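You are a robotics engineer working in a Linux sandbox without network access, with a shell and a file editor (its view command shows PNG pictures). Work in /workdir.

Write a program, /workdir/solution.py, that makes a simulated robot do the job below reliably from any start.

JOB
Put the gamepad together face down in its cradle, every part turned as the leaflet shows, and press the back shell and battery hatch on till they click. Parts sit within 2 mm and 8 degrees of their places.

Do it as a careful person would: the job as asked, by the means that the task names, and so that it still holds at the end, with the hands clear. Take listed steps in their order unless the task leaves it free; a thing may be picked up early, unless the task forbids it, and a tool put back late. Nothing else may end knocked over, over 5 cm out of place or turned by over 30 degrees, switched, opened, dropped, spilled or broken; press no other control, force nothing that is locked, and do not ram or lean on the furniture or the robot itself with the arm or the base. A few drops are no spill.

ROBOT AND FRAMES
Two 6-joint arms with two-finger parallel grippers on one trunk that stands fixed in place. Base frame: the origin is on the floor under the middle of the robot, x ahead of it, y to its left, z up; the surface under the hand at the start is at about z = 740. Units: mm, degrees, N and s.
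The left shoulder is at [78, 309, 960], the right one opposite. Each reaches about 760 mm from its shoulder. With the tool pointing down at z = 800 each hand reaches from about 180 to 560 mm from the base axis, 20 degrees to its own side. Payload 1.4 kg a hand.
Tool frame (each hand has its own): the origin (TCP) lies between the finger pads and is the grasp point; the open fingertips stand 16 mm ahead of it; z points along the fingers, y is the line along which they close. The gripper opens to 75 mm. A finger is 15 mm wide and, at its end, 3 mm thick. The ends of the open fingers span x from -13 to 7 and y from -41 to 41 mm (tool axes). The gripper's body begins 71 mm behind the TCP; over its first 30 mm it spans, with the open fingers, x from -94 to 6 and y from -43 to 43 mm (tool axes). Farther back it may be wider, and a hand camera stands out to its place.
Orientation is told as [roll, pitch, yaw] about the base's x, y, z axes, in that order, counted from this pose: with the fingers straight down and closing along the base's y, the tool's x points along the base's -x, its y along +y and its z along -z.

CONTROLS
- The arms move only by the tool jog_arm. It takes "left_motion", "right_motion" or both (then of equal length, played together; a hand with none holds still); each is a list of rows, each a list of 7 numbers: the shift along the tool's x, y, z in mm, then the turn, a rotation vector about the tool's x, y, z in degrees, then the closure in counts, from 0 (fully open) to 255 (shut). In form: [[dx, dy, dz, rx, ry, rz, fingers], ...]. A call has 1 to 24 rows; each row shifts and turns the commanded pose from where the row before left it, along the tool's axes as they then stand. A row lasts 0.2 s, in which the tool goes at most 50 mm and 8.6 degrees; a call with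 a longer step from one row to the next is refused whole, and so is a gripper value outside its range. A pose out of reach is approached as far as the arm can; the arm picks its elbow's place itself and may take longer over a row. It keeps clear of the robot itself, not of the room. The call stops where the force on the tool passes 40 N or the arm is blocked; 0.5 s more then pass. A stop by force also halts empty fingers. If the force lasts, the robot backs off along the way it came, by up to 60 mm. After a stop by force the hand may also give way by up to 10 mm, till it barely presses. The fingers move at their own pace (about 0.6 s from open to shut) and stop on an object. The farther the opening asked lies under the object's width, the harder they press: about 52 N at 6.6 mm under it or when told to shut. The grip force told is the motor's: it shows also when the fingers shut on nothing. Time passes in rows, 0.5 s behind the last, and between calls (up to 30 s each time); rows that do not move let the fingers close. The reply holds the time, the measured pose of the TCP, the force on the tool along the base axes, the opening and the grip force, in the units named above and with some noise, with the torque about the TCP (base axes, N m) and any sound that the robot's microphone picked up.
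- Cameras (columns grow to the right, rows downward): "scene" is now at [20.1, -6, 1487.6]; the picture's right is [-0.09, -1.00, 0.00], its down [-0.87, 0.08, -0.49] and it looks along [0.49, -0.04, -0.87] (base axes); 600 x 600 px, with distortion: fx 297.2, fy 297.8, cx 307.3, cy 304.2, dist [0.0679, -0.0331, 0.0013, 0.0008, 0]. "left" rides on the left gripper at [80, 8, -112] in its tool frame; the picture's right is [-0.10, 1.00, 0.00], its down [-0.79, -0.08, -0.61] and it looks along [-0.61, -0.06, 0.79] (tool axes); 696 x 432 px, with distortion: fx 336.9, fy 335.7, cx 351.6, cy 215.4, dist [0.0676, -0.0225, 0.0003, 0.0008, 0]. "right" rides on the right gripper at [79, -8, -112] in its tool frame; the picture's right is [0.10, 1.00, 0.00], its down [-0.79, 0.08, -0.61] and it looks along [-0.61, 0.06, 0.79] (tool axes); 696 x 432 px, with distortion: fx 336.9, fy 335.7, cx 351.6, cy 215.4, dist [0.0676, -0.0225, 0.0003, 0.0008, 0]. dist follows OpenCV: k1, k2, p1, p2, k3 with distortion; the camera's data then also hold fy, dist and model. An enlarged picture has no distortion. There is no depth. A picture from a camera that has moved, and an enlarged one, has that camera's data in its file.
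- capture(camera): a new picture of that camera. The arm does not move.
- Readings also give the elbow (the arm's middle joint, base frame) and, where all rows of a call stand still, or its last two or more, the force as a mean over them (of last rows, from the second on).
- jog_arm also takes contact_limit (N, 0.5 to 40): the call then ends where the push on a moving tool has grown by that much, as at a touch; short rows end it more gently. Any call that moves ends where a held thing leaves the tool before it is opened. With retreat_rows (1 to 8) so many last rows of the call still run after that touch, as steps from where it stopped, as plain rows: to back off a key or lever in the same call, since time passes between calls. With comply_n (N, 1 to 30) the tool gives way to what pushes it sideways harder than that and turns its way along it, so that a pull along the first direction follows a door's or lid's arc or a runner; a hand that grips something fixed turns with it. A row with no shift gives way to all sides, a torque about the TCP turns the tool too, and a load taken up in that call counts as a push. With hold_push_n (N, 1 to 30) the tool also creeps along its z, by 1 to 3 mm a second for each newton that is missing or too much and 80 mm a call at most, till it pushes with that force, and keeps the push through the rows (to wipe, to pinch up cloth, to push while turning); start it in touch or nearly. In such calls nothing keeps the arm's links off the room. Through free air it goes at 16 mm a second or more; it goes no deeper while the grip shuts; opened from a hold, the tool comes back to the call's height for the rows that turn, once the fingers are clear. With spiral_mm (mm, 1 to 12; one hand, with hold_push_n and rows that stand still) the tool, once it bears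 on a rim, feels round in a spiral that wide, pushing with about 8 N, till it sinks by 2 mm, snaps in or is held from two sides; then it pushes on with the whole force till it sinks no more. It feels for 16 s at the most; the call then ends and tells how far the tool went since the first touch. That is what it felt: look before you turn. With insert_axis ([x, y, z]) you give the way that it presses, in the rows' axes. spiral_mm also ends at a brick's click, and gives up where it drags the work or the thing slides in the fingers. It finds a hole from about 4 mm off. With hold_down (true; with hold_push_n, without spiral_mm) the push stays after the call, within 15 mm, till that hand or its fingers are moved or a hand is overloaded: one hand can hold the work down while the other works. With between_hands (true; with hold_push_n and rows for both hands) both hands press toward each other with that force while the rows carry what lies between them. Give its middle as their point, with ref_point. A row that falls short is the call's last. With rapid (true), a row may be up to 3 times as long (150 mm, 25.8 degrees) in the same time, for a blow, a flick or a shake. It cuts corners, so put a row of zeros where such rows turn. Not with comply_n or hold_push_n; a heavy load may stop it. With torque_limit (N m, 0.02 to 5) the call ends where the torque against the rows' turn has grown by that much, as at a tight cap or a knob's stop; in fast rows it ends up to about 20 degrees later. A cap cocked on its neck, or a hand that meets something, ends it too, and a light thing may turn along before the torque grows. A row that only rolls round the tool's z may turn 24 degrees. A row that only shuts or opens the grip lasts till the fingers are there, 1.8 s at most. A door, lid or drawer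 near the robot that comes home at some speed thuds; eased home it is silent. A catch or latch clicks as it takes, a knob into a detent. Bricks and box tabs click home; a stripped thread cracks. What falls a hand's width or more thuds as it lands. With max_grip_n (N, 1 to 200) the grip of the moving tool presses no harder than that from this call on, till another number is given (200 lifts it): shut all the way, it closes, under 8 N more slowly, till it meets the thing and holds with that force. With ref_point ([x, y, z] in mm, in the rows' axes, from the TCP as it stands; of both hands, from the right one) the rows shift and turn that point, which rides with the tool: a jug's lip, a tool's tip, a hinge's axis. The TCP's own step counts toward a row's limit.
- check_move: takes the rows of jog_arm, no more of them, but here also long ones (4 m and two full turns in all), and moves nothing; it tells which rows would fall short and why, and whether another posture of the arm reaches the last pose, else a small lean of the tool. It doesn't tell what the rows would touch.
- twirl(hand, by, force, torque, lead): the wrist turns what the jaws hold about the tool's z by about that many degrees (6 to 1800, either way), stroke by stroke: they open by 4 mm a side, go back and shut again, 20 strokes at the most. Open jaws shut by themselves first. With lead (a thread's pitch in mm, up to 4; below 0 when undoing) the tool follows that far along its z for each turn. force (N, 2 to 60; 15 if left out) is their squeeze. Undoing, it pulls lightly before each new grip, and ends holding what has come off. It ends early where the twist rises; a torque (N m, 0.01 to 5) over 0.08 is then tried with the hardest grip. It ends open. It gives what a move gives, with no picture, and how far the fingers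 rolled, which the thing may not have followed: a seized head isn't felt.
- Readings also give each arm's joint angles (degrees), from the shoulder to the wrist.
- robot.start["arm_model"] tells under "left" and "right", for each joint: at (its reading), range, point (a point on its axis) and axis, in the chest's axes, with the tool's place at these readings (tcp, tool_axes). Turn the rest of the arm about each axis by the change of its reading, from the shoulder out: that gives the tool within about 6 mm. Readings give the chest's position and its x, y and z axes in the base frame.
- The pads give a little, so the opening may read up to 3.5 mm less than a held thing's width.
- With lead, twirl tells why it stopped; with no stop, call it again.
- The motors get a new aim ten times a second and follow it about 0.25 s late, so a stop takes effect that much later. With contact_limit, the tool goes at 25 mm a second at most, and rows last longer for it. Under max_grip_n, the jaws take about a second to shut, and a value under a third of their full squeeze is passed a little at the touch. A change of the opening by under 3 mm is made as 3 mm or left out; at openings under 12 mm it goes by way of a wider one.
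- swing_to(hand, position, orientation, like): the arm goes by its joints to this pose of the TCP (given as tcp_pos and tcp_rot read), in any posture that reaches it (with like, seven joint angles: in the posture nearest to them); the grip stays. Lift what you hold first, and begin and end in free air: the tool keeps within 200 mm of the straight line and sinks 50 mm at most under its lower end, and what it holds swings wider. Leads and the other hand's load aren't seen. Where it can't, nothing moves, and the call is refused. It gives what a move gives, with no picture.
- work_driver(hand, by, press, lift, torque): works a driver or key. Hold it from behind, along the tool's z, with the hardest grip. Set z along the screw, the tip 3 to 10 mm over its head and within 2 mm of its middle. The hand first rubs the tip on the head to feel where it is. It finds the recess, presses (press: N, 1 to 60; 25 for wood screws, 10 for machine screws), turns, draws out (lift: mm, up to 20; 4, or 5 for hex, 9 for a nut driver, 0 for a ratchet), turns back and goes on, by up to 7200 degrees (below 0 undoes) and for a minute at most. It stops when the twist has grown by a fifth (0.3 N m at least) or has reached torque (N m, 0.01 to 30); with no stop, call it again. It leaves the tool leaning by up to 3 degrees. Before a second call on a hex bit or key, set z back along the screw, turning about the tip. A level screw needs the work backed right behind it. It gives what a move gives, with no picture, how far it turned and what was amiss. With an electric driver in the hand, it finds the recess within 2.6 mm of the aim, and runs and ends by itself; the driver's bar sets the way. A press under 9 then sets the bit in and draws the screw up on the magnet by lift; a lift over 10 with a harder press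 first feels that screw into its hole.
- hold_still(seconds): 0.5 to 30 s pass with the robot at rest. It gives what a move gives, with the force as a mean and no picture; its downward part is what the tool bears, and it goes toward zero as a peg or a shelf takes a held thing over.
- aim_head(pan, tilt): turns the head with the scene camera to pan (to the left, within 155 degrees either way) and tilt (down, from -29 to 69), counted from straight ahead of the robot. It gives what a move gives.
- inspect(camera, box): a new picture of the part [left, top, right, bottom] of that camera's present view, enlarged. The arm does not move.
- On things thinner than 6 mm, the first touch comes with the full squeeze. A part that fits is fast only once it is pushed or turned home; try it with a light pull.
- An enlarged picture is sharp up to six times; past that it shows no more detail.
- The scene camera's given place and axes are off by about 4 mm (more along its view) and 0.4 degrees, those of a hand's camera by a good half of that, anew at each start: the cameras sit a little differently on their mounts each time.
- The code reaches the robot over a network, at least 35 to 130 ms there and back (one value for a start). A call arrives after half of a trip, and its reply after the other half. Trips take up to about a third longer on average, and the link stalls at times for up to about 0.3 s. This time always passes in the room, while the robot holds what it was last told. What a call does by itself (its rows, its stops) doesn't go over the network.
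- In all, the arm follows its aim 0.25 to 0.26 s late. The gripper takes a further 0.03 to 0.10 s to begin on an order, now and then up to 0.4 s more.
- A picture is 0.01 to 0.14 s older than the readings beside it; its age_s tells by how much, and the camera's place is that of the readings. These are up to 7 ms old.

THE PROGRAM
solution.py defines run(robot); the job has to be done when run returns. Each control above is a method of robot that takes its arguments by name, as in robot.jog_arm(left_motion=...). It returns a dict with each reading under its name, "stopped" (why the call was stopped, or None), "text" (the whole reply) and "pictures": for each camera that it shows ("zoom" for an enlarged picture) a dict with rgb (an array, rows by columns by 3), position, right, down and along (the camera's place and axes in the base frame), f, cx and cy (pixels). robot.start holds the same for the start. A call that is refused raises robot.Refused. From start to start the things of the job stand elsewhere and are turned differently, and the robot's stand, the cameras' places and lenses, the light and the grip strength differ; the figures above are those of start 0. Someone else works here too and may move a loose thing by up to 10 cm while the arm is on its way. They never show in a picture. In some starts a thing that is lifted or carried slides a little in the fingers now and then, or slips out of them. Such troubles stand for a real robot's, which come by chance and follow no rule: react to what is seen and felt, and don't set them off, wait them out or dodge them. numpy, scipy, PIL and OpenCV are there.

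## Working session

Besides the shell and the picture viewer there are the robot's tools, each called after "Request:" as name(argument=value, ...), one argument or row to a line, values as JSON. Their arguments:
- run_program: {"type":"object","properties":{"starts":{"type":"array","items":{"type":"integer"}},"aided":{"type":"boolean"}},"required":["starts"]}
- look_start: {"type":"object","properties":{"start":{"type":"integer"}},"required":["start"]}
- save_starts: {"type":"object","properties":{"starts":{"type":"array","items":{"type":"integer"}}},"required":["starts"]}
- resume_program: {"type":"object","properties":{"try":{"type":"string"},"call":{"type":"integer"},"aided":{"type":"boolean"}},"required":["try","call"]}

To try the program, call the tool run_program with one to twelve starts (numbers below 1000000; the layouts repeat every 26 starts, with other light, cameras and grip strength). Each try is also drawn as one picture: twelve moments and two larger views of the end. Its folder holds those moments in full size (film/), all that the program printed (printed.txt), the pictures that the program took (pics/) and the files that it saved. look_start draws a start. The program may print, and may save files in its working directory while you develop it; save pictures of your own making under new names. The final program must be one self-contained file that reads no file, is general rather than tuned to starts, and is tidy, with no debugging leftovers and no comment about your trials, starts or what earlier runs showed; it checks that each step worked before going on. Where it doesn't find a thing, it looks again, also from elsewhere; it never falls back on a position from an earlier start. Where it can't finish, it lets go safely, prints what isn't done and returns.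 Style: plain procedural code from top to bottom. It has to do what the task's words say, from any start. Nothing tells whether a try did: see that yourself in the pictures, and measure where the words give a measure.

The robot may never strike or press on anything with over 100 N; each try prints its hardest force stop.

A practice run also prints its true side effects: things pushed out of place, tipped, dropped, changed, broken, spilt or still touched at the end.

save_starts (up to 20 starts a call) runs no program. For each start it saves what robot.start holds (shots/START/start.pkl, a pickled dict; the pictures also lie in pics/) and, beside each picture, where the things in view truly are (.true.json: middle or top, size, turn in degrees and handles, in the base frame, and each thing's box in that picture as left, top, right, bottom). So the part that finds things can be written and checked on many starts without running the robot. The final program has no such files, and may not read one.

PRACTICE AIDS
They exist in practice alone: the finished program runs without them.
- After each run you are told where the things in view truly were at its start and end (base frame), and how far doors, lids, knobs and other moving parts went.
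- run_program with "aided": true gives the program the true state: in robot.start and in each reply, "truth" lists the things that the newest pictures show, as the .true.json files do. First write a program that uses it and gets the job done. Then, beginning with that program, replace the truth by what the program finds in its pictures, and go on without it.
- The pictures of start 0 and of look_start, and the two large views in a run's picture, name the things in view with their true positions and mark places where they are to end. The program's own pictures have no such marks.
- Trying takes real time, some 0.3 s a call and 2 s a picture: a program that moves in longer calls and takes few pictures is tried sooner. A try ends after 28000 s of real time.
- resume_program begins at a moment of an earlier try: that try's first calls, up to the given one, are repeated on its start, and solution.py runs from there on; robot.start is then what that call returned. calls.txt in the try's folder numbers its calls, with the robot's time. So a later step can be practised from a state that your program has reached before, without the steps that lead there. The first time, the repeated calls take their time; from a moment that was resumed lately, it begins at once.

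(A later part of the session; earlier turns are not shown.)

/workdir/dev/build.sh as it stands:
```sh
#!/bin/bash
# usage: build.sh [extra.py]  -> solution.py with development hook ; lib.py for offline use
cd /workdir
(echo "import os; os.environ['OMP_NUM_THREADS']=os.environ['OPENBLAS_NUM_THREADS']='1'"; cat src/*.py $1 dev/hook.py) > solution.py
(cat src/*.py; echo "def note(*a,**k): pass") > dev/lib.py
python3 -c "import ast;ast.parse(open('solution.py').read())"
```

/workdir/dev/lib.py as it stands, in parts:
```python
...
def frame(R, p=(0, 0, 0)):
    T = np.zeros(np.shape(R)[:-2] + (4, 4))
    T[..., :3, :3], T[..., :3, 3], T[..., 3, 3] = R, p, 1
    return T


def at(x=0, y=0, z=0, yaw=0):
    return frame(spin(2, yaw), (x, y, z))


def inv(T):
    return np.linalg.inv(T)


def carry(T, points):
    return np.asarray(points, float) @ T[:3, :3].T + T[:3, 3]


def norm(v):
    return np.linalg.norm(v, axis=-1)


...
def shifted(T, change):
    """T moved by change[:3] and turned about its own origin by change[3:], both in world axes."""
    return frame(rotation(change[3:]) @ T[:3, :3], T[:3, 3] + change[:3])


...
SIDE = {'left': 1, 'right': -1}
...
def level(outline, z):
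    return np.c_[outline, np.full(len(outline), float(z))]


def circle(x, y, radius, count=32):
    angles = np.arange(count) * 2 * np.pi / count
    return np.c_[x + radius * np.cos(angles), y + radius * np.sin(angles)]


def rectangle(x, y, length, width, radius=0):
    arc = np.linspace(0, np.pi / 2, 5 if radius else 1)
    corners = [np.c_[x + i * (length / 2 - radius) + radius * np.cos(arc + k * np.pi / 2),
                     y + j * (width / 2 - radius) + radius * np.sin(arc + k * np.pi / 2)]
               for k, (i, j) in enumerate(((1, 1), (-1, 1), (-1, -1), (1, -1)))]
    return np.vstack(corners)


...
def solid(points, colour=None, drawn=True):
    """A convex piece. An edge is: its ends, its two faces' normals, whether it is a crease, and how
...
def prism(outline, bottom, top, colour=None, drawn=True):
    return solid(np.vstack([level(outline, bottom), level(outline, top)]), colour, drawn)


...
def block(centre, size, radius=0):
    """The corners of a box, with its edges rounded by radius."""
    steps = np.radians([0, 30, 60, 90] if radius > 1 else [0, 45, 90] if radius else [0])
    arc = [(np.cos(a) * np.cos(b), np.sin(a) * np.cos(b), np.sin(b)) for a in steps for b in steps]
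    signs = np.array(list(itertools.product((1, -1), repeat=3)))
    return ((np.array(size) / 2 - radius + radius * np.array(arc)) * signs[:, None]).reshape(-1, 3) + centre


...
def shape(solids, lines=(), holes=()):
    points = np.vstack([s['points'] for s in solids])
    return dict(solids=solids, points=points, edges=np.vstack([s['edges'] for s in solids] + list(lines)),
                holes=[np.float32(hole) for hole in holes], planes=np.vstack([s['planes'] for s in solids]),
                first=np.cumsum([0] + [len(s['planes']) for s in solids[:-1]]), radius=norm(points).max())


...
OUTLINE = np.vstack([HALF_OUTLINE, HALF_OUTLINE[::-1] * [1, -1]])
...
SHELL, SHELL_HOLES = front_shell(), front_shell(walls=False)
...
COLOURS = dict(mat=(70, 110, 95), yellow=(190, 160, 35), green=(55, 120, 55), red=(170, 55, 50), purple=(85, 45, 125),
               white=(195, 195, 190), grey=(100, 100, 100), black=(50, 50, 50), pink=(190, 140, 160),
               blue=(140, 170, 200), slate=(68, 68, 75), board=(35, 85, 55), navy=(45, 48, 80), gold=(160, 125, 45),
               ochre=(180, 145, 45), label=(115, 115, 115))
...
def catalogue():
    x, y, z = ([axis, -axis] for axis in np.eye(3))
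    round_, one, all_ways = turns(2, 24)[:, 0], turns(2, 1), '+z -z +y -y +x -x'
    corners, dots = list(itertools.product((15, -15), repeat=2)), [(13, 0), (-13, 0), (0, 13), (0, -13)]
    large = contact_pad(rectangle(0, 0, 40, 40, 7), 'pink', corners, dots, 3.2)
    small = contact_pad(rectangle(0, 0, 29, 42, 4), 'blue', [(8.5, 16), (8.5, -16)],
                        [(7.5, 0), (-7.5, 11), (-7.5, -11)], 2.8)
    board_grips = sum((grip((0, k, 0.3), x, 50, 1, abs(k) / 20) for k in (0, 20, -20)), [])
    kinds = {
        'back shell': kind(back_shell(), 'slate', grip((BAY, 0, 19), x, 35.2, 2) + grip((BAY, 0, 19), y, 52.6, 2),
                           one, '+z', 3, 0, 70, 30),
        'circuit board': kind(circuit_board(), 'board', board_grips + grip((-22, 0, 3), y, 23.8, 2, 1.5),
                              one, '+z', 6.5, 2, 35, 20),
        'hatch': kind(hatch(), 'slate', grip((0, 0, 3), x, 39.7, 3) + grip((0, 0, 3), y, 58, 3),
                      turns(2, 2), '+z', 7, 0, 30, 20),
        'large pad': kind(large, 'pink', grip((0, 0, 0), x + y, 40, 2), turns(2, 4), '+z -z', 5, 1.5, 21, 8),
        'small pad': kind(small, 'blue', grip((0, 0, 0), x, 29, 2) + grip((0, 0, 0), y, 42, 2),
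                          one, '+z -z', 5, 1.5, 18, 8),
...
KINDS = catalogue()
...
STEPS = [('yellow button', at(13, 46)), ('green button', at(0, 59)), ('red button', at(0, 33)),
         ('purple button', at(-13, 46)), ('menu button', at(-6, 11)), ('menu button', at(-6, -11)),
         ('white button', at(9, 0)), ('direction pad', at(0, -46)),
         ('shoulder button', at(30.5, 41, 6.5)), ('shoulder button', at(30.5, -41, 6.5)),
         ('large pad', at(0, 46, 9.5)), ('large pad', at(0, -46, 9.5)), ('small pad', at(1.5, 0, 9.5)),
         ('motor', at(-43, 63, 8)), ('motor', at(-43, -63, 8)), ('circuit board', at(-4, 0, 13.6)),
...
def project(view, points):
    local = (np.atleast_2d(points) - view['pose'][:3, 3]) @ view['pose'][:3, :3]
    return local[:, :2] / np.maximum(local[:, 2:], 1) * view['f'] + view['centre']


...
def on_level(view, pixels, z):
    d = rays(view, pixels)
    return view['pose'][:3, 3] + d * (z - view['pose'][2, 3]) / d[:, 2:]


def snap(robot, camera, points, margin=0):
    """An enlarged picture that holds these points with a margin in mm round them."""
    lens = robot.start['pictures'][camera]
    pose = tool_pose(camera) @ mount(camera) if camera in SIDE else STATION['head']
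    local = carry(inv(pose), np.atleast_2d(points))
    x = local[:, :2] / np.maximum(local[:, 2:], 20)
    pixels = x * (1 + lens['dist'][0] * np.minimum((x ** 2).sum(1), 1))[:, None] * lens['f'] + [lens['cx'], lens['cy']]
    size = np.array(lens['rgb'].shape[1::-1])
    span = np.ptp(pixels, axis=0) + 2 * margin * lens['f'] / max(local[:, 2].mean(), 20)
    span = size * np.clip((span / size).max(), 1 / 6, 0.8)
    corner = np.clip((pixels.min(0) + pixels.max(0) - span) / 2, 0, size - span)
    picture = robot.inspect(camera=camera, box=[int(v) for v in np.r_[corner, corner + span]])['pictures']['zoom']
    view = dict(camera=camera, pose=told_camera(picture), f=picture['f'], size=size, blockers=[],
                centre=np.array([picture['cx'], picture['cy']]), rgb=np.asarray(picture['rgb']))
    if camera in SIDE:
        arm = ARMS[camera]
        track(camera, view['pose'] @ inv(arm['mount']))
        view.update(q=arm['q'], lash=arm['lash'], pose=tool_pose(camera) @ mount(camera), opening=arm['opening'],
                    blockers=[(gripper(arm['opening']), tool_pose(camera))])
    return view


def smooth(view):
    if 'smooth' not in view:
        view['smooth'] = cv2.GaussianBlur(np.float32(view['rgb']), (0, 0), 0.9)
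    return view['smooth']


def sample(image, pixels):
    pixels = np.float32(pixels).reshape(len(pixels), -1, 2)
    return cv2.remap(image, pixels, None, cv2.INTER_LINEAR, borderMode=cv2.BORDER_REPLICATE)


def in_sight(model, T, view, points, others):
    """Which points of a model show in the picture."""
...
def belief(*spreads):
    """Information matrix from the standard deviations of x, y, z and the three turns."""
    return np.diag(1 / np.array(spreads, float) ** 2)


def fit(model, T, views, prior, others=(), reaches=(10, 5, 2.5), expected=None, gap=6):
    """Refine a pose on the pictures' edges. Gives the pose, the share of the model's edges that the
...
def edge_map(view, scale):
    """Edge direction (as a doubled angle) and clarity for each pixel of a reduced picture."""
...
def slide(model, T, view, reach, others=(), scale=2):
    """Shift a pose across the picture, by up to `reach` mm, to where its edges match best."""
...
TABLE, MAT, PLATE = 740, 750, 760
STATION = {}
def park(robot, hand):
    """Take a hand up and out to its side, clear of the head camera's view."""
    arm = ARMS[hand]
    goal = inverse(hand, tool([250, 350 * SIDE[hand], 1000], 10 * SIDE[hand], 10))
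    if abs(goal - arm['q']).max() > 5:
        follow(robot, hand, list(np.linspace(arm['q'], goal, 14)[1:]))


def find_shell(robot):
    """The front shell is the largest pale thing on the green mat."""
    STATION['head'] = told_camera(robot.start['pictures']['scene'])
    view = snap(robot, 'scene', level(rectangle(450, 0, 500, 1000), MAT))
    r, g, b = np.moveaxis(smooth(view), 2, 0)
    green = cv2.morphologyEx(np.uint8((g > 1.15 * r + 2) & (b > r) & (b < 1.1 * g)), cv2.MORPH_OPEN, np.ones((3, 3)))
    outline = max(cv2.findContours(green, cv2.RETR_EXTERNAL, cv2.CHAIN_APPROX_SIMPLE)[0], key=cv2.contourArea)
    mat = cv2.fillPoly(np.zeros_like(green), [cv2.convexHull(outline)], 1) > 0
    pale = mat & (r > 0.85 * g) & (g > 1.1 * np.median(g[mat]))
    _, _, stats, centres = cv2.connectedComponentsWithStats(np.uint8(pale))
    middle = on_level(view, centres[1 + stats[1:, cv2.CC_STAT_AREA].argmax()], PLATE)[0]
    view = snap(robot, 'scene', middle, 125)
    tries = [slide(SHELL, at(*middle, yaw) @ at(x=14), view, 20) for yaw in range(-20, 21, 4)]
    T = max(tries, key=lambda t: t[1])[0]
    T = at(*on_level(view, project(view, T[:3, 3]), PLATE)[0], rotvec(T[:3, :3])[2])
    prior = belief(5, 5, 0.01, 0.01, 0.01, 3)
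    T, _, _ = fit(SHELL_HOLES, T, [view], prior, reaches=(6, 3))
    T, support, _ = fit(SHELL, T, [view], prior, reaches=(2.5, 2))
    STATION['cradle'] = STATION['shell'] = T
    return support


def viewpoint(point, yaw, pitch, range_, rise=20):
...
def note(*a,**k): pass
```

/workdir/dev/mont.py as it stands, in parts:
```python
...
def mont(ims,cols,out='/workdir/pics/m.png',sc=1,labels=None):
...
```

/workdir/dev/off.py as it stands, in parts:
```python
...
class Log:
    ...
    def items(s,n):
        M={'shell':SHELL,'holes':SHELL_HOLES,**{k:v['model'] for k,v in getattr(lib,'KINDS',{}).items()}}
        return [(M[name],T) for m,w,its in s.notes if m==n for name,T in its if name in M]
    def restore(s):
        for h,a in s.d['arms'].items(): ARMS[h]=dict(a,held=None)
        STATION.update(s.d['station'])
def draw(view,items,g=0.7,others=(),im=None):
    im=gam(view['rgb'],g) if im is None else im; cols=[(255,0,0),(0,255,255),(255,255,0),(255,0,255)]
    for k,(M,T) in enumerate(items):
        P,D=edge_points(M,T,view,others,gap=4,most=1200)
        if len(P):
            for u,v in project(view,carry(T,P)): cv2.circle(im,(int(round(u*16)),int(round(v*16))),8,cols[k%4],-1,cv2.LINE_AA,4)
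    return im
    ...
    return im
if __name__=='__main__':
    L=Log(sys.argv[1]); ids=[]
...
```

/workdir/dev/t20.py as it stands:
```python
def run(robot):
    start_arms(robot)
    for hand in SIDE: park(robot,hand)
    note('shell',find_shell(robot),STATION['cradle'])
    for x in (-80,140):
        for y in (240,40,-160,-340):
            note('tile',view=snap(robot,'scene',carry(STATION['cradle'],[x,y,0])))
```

```bash
cd /workdir; cat > src/h_map.py <<'E'
# ---------------------------------------------------------------- height map of everything in the way

MAP_X, MAP_Y = np.arange(0, 1000), np.arange(-750, 750)
LOOSE, PLACED = [], []


def mat_fixtures():
    """The mat with what is built onto it, in the cradle's frame: solid pieces, and the holes in them."""
    pieces = [prism(rectangle(33, 0, 299, 700), -20, -10), prism(rectangle(-38.5, 160, 110, 70, 5), -20, -1.5)]
    pieces += [prism(rectangle(x, 240, 19, 26, 4), -20, -1.5) for x in (-28.5, -73.5)]
    pieces += [prism(rectangle(x + i, -150 + j, 3, 7), -20, -6.5)
               for x in (-23.5, 18.5) for i in (-7, 7) for j in (-17, 17)]
    pieces += [prism(circle(x, y, 5, 12), -20, 7)
               for x, y in ((-20, 87.6), (-20, -87.6), (-78, 62), (-78, -62), (-39, 0), (37, 0))]
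    plinths = ((76.5, 155, -12, 28, 28), (76.5, 225, 8, 28, 28), (141.5, 195, -8, 18, 30), (126.5, -35, 4, 36, 112))
    pieces += [solid(carry(at(x, y, -11.5, yaw), block((0, 0, 0), (a, b, 17)))) for x, y, yaw, a, b in plinths]
    holes = [circle(x, y, 5.5, 12) for x, y in ((-78.5, 140), (-78.5, 180), (-38.5, 140), (-38.5, 180), (1.5, 180))]
    return pieces, holes + [rectangle(x, 240, 5.5, 12.5) for x in (-28.5, -73.5)]


def stamp(heights, pieces, T):
    """Raise a map to the top of convex pieces."""
    for piece in pieces:
        corners, planes = carry(T, piece['points'])[:, :2] - [MAP_X[0], MAP_Y[0]], piece['planes'] @ inv(T)
        rows, columns = (slice(max(int(a) - 1, 0), max(int(b) + 2, 0)) for a, b in zip(corners.min(0), corners.max(0)))
        planes = np.float32(planes - [0, 0, 0, 0.4] * norm(planes[:, :2])[:, None])
        x, y = np.float32(MAP_X[rows, None, None]), np.float32(MAP_Y[columns, None])
        rising = planes[:, 2] > 1e-4
        z = -(x * planes[:, 0] + y * planes[:, 1] + planes[:, 3]) / np.where(rising, planes[:, 2], np.minimum(planes[:, 2], -1e-4))
        top, bottom = z[..., rising].min(-1), z[..., ~rising].max(-1)
        heights[rows, columns] = np.maximum(heights[rows, columns], np.where(top >= bottom, top, 0))


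def fill(heights, outline, T, z):
    corners = carry(T, level(outline, 0))[:, 1::-1] - [MAP_Y[0], MAP_X[0]]
    cv2.fillPoly(heights, [np.int32(corners.round())], float(z))


def height_at(heights, points):
    rows = np.clip(points[..., 0] - (MAP_X[0] - 0.5), 0, len(MAP_X) - 1).astype(np.int32)
    columns = np.clip(points[..., 1] - (MAP_Y[0] - 0.5), 0, len(MAP_Y) - 1).astype(np.int32)
    return heights[rows, columns]


def map_station():
    """The map of what does not move: 'floor' is what a part can lie on, 'fixed' adds the rest."""
    cradle, (pieces, holes) = STATION['cradle'], mat_fixtures()
    floor = np.full((len(MAP_X), len(MAP_Y)), TABLE, np.float32)
    stamp(floor, pieces, cradle)
    for hole in holes:
        fill(floor, hole, cradle, MAT)
    fill(floor, OUTLINE, cradle, PLATE)
    fixed = floor.copy()
    stamp(fixed, SHELL['solids'], cradle)
    cables, cloth, wall = rectangle(290, 520, 400, 315), rectangle(380, -480, 270, 200), rectangle(0, -800, 2000, 400)
    for outline, z in ((cables, 756), (cloth, 810), (wall, 1500)):
        fill(fixed, outline, cradle, z)
    fixed[MAP_X < 170] = 920
    STATION.update(floor=floor, fixed=fixed)


def widened(heights, radius):
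    return cv2.dilate(heights, cv2.getStructuringElement(cv2.MORPH_ELLIPSE if radius < 5 else cv2.MORPH_RECT,
                                                         (2 * radius + 1,) * 2))


def obstacle_map(target=None):
    """All obstacles. The leaflet leans back behind the mat, and behind the part that is wanted."""
    heights, others = STATION['fixed'].copy(), np.zeros_like(STATION['fixed'])
    for part in PLACED:
        stamp(heights, part['kind']['model']['solids'], STATION['shell'] @ part['pose'])
    for part in LOOSE:
        stamp(heights if part is target else others, part['kind']['model']['solids'], part['pose'])
    foot = STATION['cradle'][0, 3] + 238
    if target:
        foot = max(foot, carry(target['pose'], target['kind']['skin'])[:, 0].max() + 8)
    leaflet = np.float32(np.minimum(TABLE + 3 * (MAP_X - foot), 1030))
    return np.maximum(np.maximum(heights, widened(others, 1)), leaflet[:, None])


def lift_needed(heights, tools, points, opening=0):
    """How far each tool pose has to rise for these points of it to be over the map."""
    tools, opening = np.float32(tools).reshape(-1, 4, 4), np.float32(opening).reshape(-1, 1)
    axes = np.concatenate([tools[:, :3, :3], tools[:, :3, 1:2] * opening[..., None] / 2], 2)[..., :points.shape[1]]
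    lifts = []
    for k in range(0, len(tools), 1000):
        world = np.float32(points) @ axes[k:k + 1000].transpose(0, 2, 1) + tools[k:k + 1000, None, :3, 3]
        lifts.append((height_at(heights, world) - world[..., 2]).max(1))
    return np.concatenate(lifts) if lifts else np.zeros(0)


E
cat > src/i_find.py <<'E'
# ---------------------------------------------------------------- finding parts

def balance(view):
    """Learn a camera's colour cast from the mat."""
    grid = np.mgrid[-105:170:5, -330:330:5].reshape(2, -1).T
    pixels = project(view, carry(STATION['cradle'], level(grid, MAT - PLATE)))
    colours = sample(smooth(view), pixels[((pixels > 0) & (pixels < view['size'])).all(1)])[:, 0]
    colours = colours[colours[:, 1] > 1.15 * colours[:, 0]]
    lit = colours[colours[:, 1] >= np.percentile(colours[:, 1], 40)]
    STATION['gain', view['camera']] = np.float32(COLOURS['mat'] / np.median(lit, axis=0))


def likeness(camera, colours, wanted):
    """How well colours in a picture agree with a wanted one (0 to 1), allowing for shade and gloss."""
    wanted = np.log(np.float32(wanted) + 12)
    difference = np.log(colours * STATION['gain', camera] + 12) - wanted
    shade, vividness = difference.mean(-1, keepdims=True), norm(wanted - wanted.mean(-1, keepdims=True))
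    hue = norm(difference - shade) / (0.09 + 0.25 * vividness)
    return np.exp(-0.5 * (hue ** 2 + (shade[..., 0] / 0.55) ** 2))


def colour_match(kind, T, view, others=()):
    """How well the picture has a part's colours where the part would show them."""
    sight = carry(inv(T), view['pose'][:3, 3]) - kind['skin']
    facing = (kind['normals'] * sight).sum(1) / norm(sight)
    weights = np.maximum(facing - 0.25, 0) * (0.3 + np.maximum(kind['normals'] @ T[2, :3], 0)) * kind['tints'].any(1)
    seen = np.nonzero(weights)[0]
    seen = seen[in_sight(kind['model'], T, view, kind['skin'][seen], others)]
    if len(seen) < 3:
        return 0
    colours = sample(smooth(view), project(view, carry(T, kind['skin'][seen])))[:, 0]
    return np.average(likeness(view['camera'], colours, kind['tints'][seen]), weights=weights[seen])


def reduced(view, factor):
    if ('reduced', factor) not in view:
        rgb = cv2.resize(view['rgb'], None, fx=1 / factor, fy=1 / factor, interpolation=cv2.INTER_AREA)
        view['reduced', factor] = dict(camera=view['camera'], rgb=rgb, f=view['f'] / factor, size=np.array(rgb.shape[1::-1]),
                                       centre=(view['centre'] + 0.5) / factor - 0.5)
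    return dict(view['reduced', factor], pose=view['pose'], blockers=view['blockers'], store=view['reduced', factor])


def pixels_per_mm(view, point):
    return view['f'] / ((point - view['pose'][:3, 3]) @ view['pose'][:3, 2])


def lying(kind, R, view, point):
    """The pose, on the line of sight to a point, at which a part turned by R lies on the ground."""
    pixel, foot = project(view, point), -(kind['skin'] @ R[2]).min()
    for _ in range(2):
        point = on_level(view, pixel, height_at(STATION['floor'], point) + foot)[0]
    return frame(R, point)


def judge(kind, T, view, prior, others=(), reaches=(4, 2.5)):
    """Fit a part in one picture and score the result by its edges and colours."""
    T, support, _ = fit(kind['model'], T, [view], prior, others, reaches, gap=3)
    return support * (0.25 + 0.75 * np.sqrt(colour_match(kind, T, view, others))), T


def recognise(kind, view, poses, reach, depth_doubt, others=()):
    """Try poses near where a part is thought to be, and lean the best ones. Gives a score and a pose."""
    model, scale = kind['model'], pixels_per_mm(view, poses[0][:3, 3])
    factor = max(1, round(scale * (model['radius'] / 10) ** 0.6 / 2.4))
    small = reduced(view, factor)
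    prior = belief(depth_doubt, depth_doubt, depth_doubt, 8, 8, 20)

    def best_of(poses, reach, count):
        slid = [slide(model, T, small, reach, others, 1 + (scale / factor > 1.7)) for T in poses]
        slid = sorted(slid, key=lambda s: -s[1])[:3 * count]
        slid = sorted(slid, key=lambda s: -s[1] * (0.3 + colour_match(kind, s[0], small, others)))[:count]
        return sorted((judge(kind, T, small, prior, others) for T, _ in slid), key=lambda j: -j[0])

    ranked = best_of(poses, reach, 5)
    if ranked[0][0] > 0.2:
        leans = np.c_[np.zeros((12, 3)), np.vstack([circle(0, 0, 14, 6), circle(0, 0, 28, 6)]), np.zeros(12)]
        ranked += best_of([shifted(T, lean) for _, T in ranked[:2] for lean in leans], 3, 2)
    ranked = sorted(ranked, key=lambda j: -j[0])[:3]
    reaches = (2 * factor + 1, factor + 2, 2.5)[factor == 1:]
    return max((judge(kind, T, view, prior, others, reaches) for _, T in ranked), key=lambda j: j[0])


def candidates(kind, views, taken):
    """Places where the head camera sees a patch of a part's colour and size, the likeliest first."""
    found, radius = [], min(kind['model']['radius'], 40)
    for view in views:
        small = reduced(view, 2)
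        scale = small['f'] / 850
        like = likeness('scene', smooth(small), COLOURS[kind['colour']])
        inner, outer = (cv2.GaussianBlur(like, (0, 0), k * radius * scale) for k in (0.35, 1.1))
        edges = cv2.GaussianBlur(norm(edge_map(small, 1)), (0, 0), 0.6 * radius * scale)
        response = (inner - 0.7 * outer) * np.minimum(edges * radius / 1.5, 1)
        peaks = (response == widened(response, int(radius * scale))) & (response > 0.03)
        points = on_level(small, np.argwhere(peaks)[:, ::-1].reshape(-1, 2), MAT + 8)
        found += zip(response[peaks] * np.where(height_at(taken, points) > 0, 0.15, 1), points)
    places = []
    for _, point in sorted(found, key=lambda f: -f[0]):
        x, y, _ = carry(inv(STATION['cradle']), point)
        if -205 < x < 262 and -470 < y < 362 and all(norm(point - other) > radius for other in places):
            places.append(point)
    return places


def survey(robot, names):
    """Look the whole work place over with the head camera for the loose parts of these kinds."""
    for hand in SIDE:
        park(robot, hand)
    views = [snap(robot, 'scene', carry(STATION['cradle'], [x, y, 0])) for x in (-80, 140) for y in (240, 40, -160, -340)]
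    LOOSE[:] = [part for part in LOOSE if part['name'] not in names]
    for name in [name for name in KINDS if name in names]:
        kind, taken, seen = KINDS[name], STATION['fixed'] * (STATION['fixed'] > PLATE - 0.5), []
        wanted = sum(step == name for step, _ in STEPS[len(PLACED):])
        for part in LOOSE:
            stamp(taken, part['kind']['model']['solids'], part['pose'])
        for point in candidates(kind, views, widened(taken, 2))[:8]:
            if sum(score > 0.5 for score, _ in seen) >= wanted:
                break
            view, radius = min(views, key=lambda v: abs(project(v, point) - v['size'] / 2).max()), kind['model']['radius']
            if radius > 50 or abs(project(view, point) - 300).max() + 1.2 * radius * pixels_per_mm(view, point) > 300:
                view = snap(robot, 'scene', point, 1.6 * radius)
            poses = [lying(kind, R, view, point) for R in kind['lies']]
            score, T = recognise(kind, view, poses, 4 + radius ** 2 / 110, 2)
            note('candidate', name, view=view, items=[(kind['model'], T)], score=score, T=T, colour=colour_match(kind, T, view))
            if all(norm(T[:3, 3] - other[:3, 3]) > 8 for _, other in seen):
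                seen.append((score, T))
        for score, T in sorted(seen, key=lambda s: -s[0])[:wanted]:
            if score > 0.25:
                LOOSE.append(dict(name=name, kind=kind, pose=T, score=score))


E
python3 - <<'E'
def sub(f,a,b):
    s=open(f).read(); assert a in s,(f,a); open(f,'w').write(s.replace(a,b))
sub('src/f_vision.py',"""    if 'smooth' not in view:
        view['smooth'] = cv2.GaussianBlur(np.float32(view['rgb']), (0, 0), 0.9)
    return view['smooth']""","""    if 'smooth' not in view:
        view['smooth'] = cv2.GaussianBlur(np.float32(view['rgb']), (0, 0), 0.9)
    return view['smooth']""")
sub('src/i_find.py',"""    return dict(view['reduced', factor], pose=view['pose'], blockers=view['blockers'], store=view['reduced', factor])""","""    view['reduced', factor].update(pose=view['pose'], blockers=view['blockers'])
    return view['reduced', factor]""")
sub('src/g_station.py',"""    view = snap(robot, 'scene', middle, 125)""","""    overview, view = view, snap(robot, 'scene', middle, 125)""")
sub('src/g_station.py',"""    STATION['cradle'] = STATION['shell'] = T
""","""    STATION['cradle'] = STATION['shell'] = T
    balance(overview)
    map_station()
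""")
E
dev/build.sh dev/t20.py; cd dev; cat > ts.py <<'E'
from off import *
import lib
SH=[(0,0),(-100,0),(-100,100),(0,0),(0,-50),(-100,100),(-50,50),(0,0),(-100,150),(0,150),(50,50),(0,0),(-50,100)]
def mosaic(V,point):
    """virtual 6x picture about a point, from the tiles"""
    v=dict(V[0]); v={k:x for k,x in v.items() if k in('camera','pose','f','size','centre','blockers')}
    c=project(v,point)[0]; v['centre']=v['centre']-(c-300).round(); im=np.zeros((600,600,3),np.uint8)
    for t in V:
        d=v['centre']-t['centre']*v['f']/t['f']; k=v['f']/t['f']; A=np.float32([[k,0,d[0]],[0,k,d[1]]])
        m=cv2.warpAffine(np.ones((600,600),np.uint8),A,(600,600),flags=cv2.INTER_NEAREST); m=cv2.erode(m,np.ones((3,3)))>0
        im[m]=cv2.warpAffine(t['rgb'],A,(600,600),flags=cv2.INTER_CUBIC)[m]
    v['rgb']=im; return v
def one(s,verbose=False):
    L=Log(f'014_start{s}'); L.restore(); STATION['shell']=STATION['cradle']; balance(L[0]); map_station(); V=[L[i] for i in range(2,10)]; it=iter(V); LOOSE.clear()
    lib.snap=lambda r,c,p,m=0: next(it) if m==0 else mosaic(V,p); lib.park=lambda *a:0; C=[]
    lib.note=lambda *w,**k: C.append((w[1],k['score'],k['T'],k['colour'],k['view']))
    t=time.time(); survey(None,list(KINDS)); t=time.time()-t
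    return L,V,C,list(LOOSE),t
def crop(view,M,T,r=None):
    c=project(view,T[:3,3])[0]; r=int(M['radius']*pixels_per_mm(view,T[:3,3])*1.5)+4; k=120/(2*r)
    v=dict(view,f=view['f']*k,centre=(view['centre']-c)*k+60,size=np.array([120,120]))
    v['rgb']=cv2.warpAffine(view['rgb'],np.float32([[k,0,60-c[0]*k],[0,k,60-c[1]*k]]),(120,120),flags=cv2.INTER_CUBIC)
    return draw(v,[(M,T)],0.7)
def job(s):
    L,V,C,parts,t=one(s); truth={}
    for c,ts in L.d['truth']:
        for x in ts: truth[x['name'],tuple(x['centre'])]=x
    off=STATION['cradle'][:3,3]-[473.5+SH[s][0],-30+SH[s][1],760]; out=[]; bad=[]; cols={}
    for p in parts:
        pos=p['pose'][:3,3]-off; x=min(truth.values(),key=lambda x:norm(pos-x['centre'])); d=norm(pos-x['centre']); tilt=np.degrees(np.arccos(p['pose'][2,2].clip(-1,1)))
        v=[c[4] for c in C if c[2] is p['pose']][0]
        flag=(d>4 or (p['name'].split()[-1] not in x['name']) or (abs(tilt-x['tilt'])>12 and p['name']!='cell' and not (p['name'][:5]=='shoul' and tilt>168))) and p['name'] not in('back shell','hatch')
        if flag or p['score']<0.45: out.append(f"{p['name']} sc{p['score']:.2f} d{d:.0f} t{tilt:.0f}/{x['tilt']}"); im=crop(v,p['kind']['model'],p['pose']); cv2.putText(im,f"{s} {p['name'][:6]}",(2,10),0,0.4,(255,255,0)); bad.append(im)
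        k=p['kind']; T=p['pose']; up=(k['normals']@T[2,:3]>0.6); up[up]=in_sight(k['model'],T,v,k['skin'][up],())
        for n,c in COLOURS.items():
            m=up&(k['tints']==c).all(1)
            if m.sum()>2 and not flag: cols.setdefault(n,[]).append(np.median(sample(smooth(v),project(v,carry(T,k['skin'][m])))[:,0]*STATION['gain','scene'],0))
    rej=[f'{c[0][:6]}{c[1]:.2f}' for c in C if not any(c[2] is p['pose'] for p in parts) and c[1]>0.3]
    return f'{s}: n={len(parts)} cands={len(C)} {t:.0f}s | '+'; '.join(out)+' | rej '+' '.join(rej),bad,cols
if __name__=='__main__':
    from multiprocessing import Pool
    R=Pool(2).map(job,[int(a) for a in sys.argv[1].split(',')] if len(sys.argv)>1 else [0,2,3,4,5,6,7,8,9,10,11,12])
    for r in R: print(r[0])
    if '-c' in sys.argv:
        for n in COLOURS:
            a=np.array(sum((r[2].get(n,[]) for r in R),[]))
            if len(a): d=np.log(a+12); print(n,np.median(a,0).round(),(d-d.mean(1)[:,None]).std(0),d.mean(1).std().round(2),end='; ')
    B=sum((r[1] for r in R),[])
    if B: mont(B[:66],11)
E
time python3 ts.py 0,2,3,4,5,6 -c
```

```text
0: n=20 cands=27 6s | large pad sc0.79 d5 t1/0; cell sc0.68 d7 t8/8; cell sc0.60 d103 t17/8; direction pad sc0.63 d4 t1/0; motor sc0.64 d4 t1/0; shoulder button sc0.68 d6 t1/0; shoulder button sc0.52 d231 t83/0; menu button sc0.56 d5 t6/0; menu button sc0.39 d47 t173/0; yellow button sc0.64 d6 t56/0; purple button sc0.52 d5 t6/0 | rej motor0.45 menu b0.38 menu b0.38 menu b0.32 menu b0.34 menu b0.36
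2: n=20 cands=20 7s | circuit board sc0.60 d9 t1/0; large pad sc0.81 d6 t1/0; large pad sc0.77 d5 t1/0; small pad sc0.81 d4 t1/0; cell sc0.66 d89 t9/0; cell sc0.66 d104 t3/0; direction pad sc0.59 d5 t1/0; motor sc0.64 d6 t1/0; motor sc0.57 d4 t119/0; shoulder button sc0.53 d9 t78/0; menu button sc0.67 d6 t15/0; menu button sc0.54 d5 t84/0; green button sc0.65 d5 t5/0; purple button sc0.51 d4 t16/0 | rej 
3: n=20 cands=26 6s | cell sc0.67 d119 t5/0; cell sc0.63 d140 t16/0; direction pad sc0.72 d5 t1/0; motor sc0.56 d4 t0/0; motor sc0.51 d3 t60/0; shoulder button sc0.63 d4 t2/0; shoulder button sc0.52 d152 t82/0; menu button sc0.69 d7 t6/0; menu button sc0.68 d5 t20/0; purple button sc0.65 d7 t25/0; white button sc0.63 d5 t2/0 | rej motor0.49 motor0.45 motor0.36 should0.47 should0.44
4: n=20 cands=23 5s | cell sc0.73 d121 t15/0; cell sc0.73 d76 t6/0; motor sc0.63 d5 t1/0; shoulder button sc0.55 d211 t82/0; shoulder button sc0.53 d232 t118/0; menu button sc0.59 d2 t167/0 | rej motor0.44 motor0.48 motor0.45
5: n=20 cands=44 11s | circuit board sc0.61 d6 t1/0; cell sc0.71 d89 t15/0; cell sc0.68 d88 t9/0; motor sc0.67 d5 t1/0; motor sc0.47 d4 t88/0; shoulder button sc0.54 d227 t91/0; menu button sc0.59 d5 t34/0; yellow button sc0.52 d2 t55/0 | rej back s0.50 motor0.46 motor0.41 motor0.36 motor0.33 motor0.45 motor0.38 should0.30 should0.49 should0.35
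6: n=20 cands=33 6s | cell sc0.72 d71 t16/0; cell sc0.66 d112 t5/0; motor sc0.65 d6 t1/0; motor sc0.52 d4 t63/0; shoulder button sc0.49 d176 t90/0; menu button sc0.65 d8 t172/0; menu button sc0.58 d5 t36/0; green button sc0.41 d4 t174/0; purple button sc0.68 d6 t37/0; white button sc0.87 d4 t18/0 | rej should0.48 should0.40 should0.40 should0.34 should0.40 should0.39
yellow [201. 173.  35.] [0.02 0.01 0.03] 0.03; green [ 54. 112.  58.] [0.04 0.07 0.03] 0.15; red [156.  44.  40.] [0.1  0.04 0.06] 0.25; purple [ 88.  57. 121.] [0.01 0.02 0.02] 0.05; white [199. 205. 192.] [0.01 0.   0.  ] 0.02; grey [129. 133. 131.] [0. 0. 0.] 0.02; black [69. 72. 70.] [0.01 0.01 0.01] 0.16; pink [182. 134. 144.] [0.01 0.   0.  ] 0.01; blue [129. 168. 190.] [0.01 0.   0.  ] 0.01; slate [51. 55. 57.] [0. 0. 0.] 0.02; gold [113.  91.  28.] [0.01 0.   0.02] 0.09; 
real	0m25.215s
user	0m43.991s
sys	0m0.717s
```

```bash
cd /workdir && ls -la src dev runs 2>/dev/null | head -120 && wc -l src/*
```

```text
dev:
total 328
drwxr-xr-x 2 agent agent  4096 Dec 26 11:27 .
drwxr-xr-x 8 agent agent  4096 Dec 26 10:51 ..
-rw-r--r-- 1 agent agent   556 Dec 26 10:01 an1.py
-rw-r--r-- 1 agent agent   777 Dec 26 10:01 an2.py
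-rw-r--r-- 1 agent agent   959 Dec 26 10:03 an3.py
-rw-r--r-- 1 agent agent  1159 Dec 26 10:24 an4.py
-rw-r--r-- 1 agent agent  1715 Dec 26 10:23 an5.py
-rw-r--r-- 1 agent agent  1428 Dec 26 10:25 an6.py
-rw-r--r-- 1 agent agent   569 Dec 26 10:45 an8.py
-rw-r--r-- 1 agent agent   271 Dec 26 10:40 an9.py
-rw-r--r-- 1 agent agent  1201 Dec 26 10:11 ba1.py
-rw-r--r-- 1 agent agent   699 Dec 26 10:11 ba2.py
-rw-r--r-- 1 agent agent  2960 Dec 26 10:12 ba3.py
-rw-r--r-- 1 agent agent  1225 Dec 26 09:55 base0.py
-rw-r--r-- 1 agent agent  1383 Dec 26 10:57 bf.py
-rwxr-xr-x 1 agent agent   369 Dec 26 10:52 build.sh
-rw-r--r-- 1 agent agent  2749 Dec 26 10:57 bund.py
-rw-r--r-- 1 agent agent  2362 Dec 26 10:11 bundle.py
-rw-r--r-- 1 agent agent  2858 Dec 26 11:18 hook.py
-rw-r--r-- 1 agent agent  4651 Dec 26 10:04 k1.py
-rw-r--r-- 1 agent agent  1342 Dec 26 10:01 kin0.py
-rw-r--r-- 1 agent agent 59490 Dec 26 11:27 lib.py
-rw-r--r-- 1 agent agent  1122 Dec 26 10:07 mont.py
-rw-r--r-- 1 agent agent  2635 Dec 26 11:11 off.py
-rw-r--r-- 1 agent agent  4881 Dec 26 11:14 parts.py
-rw-r--r-- 1 agent agent 87386 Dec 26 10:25 poses7.pkl
-rw-r--r-- 1 agent agent  1487 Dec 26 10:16 shellpar.pkl
-rw-r--r-- 1 agent agent   403 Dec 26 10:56 t.py
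-rw-r--r-- 1 agent agent   841 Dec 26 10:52 t12.py
-rw-r--r-- 1 agent agent   583 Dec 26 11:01 t13.py
-rw-r--r-- 1 agent agent  1815 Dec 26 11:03 t14.py
-rw-r--r-- 1 agent agent   292 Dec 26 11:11 t15.py
-rw-r--r-- 1 agent agent  1550 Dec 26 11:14 t16.py
-rw-r--r-- 1 agent agent   575 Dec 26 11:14 t17.py
-rw-r--r-- 1 agent agent   617 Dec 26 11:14 t18.py
-rw-r--r-- 1 agent agent  1585 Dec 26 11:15 t19.py
-rw-r--r-- 1 agent agent   275 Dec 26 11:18 t20.py
-rw-r--r-- 1 agent agent   220 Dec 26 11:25 t21.py
-rw-r--r-- 1 agent agent  2278 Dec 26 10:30 t8.py
-rw-r--r-- 1 agent agent  3379 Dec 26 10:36 t9.py
-rw-r--r-- 1 agent agent  3577 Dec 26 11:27 ts.py
-rw-r--r-- 1 agent agent  1861 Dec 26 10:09 util.py
-rw-r--r-- 1 agent agent  1742 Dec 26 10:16 views6.pkl
-rw-r--r-- 1 agent agent  7299 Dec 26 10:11 vis.py

runs:
total 160
drwxr-xr-x 40 agent agent 4096 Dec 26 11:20 .
drwxr-xr-x  8 agent agent 4096 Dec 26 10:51 ..
drwxr-xr-x  3 agent agent 4096 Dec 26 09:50 002_start1
drwxr-xr-x  4 agent agent 4096 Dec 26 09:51 003_start0
drwxr-xr-x  4 agent agent 4096 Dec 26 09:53 004_start1
drwxr-xr-x  4 agent agent 4096 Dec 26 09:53 004_start10
drwxr-xr-x  4 agent agent 4096 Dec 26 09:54 004_start11
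drwxr-xr-x  4 agent agent 4096 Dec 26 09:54 004_start12
drwxr-xr-x  4 agent agent 4096 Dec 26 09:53 004_start2
drwxr-xr-x  4 agent agent 4096 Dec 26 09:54 004_start3
drwxr-xr-x  4 agent agent 4096 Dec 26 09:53 004_start4
drwxr-xr-x  4 agent agent 4096 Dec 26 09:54 004_start5
drwxr-xr-x  4 agent agent 4096 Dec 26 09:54 004_start6
drwxr-xr-x  4 agent agent 4096 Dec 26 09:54 004_start7
drwxr-xr-x  4 agent agent 4096 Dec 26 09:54 004_start8
drwxr-xr-x  4 agent agent 4096 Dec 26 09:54 004_start9
drwxr-xr-x  4 agent agent 4096 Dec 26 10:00 005_start0
drwxr-xr-x  4 agent agent 4096 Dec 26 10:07 006_start0
drwxr-xr-x  4 agent agent 4096 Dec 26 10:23 007_start0
drwxr-xr-x  4 agent agent 4096 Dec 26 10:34 008_start0
drwxr-xr-x  4 agent agent 4096 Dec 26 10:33 008_start1
drwxr-xr-x  4 agent agent 4096 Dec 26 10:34 008_start2
drwxr-xr-x  4 agent agent 4096 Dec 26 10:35 009_start0
drwxr-xr-x  4 agent agent 4096 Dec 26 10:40 010_start0
drwxr-xr-x  4 agent agent 4096 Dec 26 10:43 011_start0
drwxr-xr-x  4 agent agent 4096 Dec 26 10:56 012_start0
drwxr-xr-x  4 agent agent 4096 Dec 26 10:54 012_start2
drwxr-xr-x  4 agent agent 4096 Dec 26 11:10 013_start1
drwxr-xr-x  4 agent agent 4096 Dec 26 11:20 014_start0
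drwxr-xr-x  4 agent agent 4096 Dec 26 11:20 014_start10
drwxr-xr-x  4 agent agent 4096 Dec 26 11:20 014_start11
drwxr-xr-x  4 agent agent 4096 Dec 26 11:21 014_start12
drwxr-xr-x  4 agent agent 4096 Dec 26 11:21 014_start2
drwxr-xr-x  4 agent agent 4096 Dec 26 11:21 014_start3
drwxr-xr-x  4 agent agent 4096 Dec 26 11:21 014_start4
drwxr-xr-x  4 agent agent 4096 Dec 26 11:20 014_start5
drwxr-xr-x  4 agent agent 4096 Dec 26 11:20 014_start6
drwxr-xr-x  4 agent agent 4096 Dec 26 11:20 014_start7
drwxr-xr-x  4 agent agent 4096 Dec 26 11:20 014_start8
drwxr-xr-x  4 agent agent 4096 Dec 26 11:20 014_start9

src:
total 88
drwxr-xr-x 2 agent agent  4096 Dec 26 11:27 .
drwxr-xr-x 8 agent agent  4096 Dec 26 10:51 ..
-rw-r--r-- 1 agent agent  1956 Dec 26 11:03 a_geometry.py
-rw-r--r-- 1 agent agent 10244 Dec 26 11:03 b_arm.py
-rw-r--r-- 1 agent agent  5514 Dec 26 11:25 c_shapes.py
-rw-r--r-- 1 agent agent  2082 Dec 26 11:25 d1_hand.py
-rw-r--r-- 1 agent agent  2406 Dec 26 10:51 d2_shell.py
-rw-r--r-- 1 agent agent  8956 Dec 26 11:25 e_parts.py
-rw-r--r-- 1 agent agent  9101 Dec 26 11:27 f_vision.py
-rw-r--r-- 1 agent agent  7052 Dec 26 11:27 g_station.py
-rw-r--r-- 1 agent agent  4865 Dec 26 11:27 h_map.py
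-rw-r--r-- 1 agent agent  7291 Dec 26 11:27 i_find.py
   71 src/a_geometry.py
  236 src/b_arm.py
  116 src/c_shapes.py
   40 src/d1_hand.py
   41 src/d2_shell.py
  155 src/e_parts.py
  170 src/f_vision.py
  139 src/g_station.py
   91 src/h_map.py
  131 src/i_find.py
 1190 total
```

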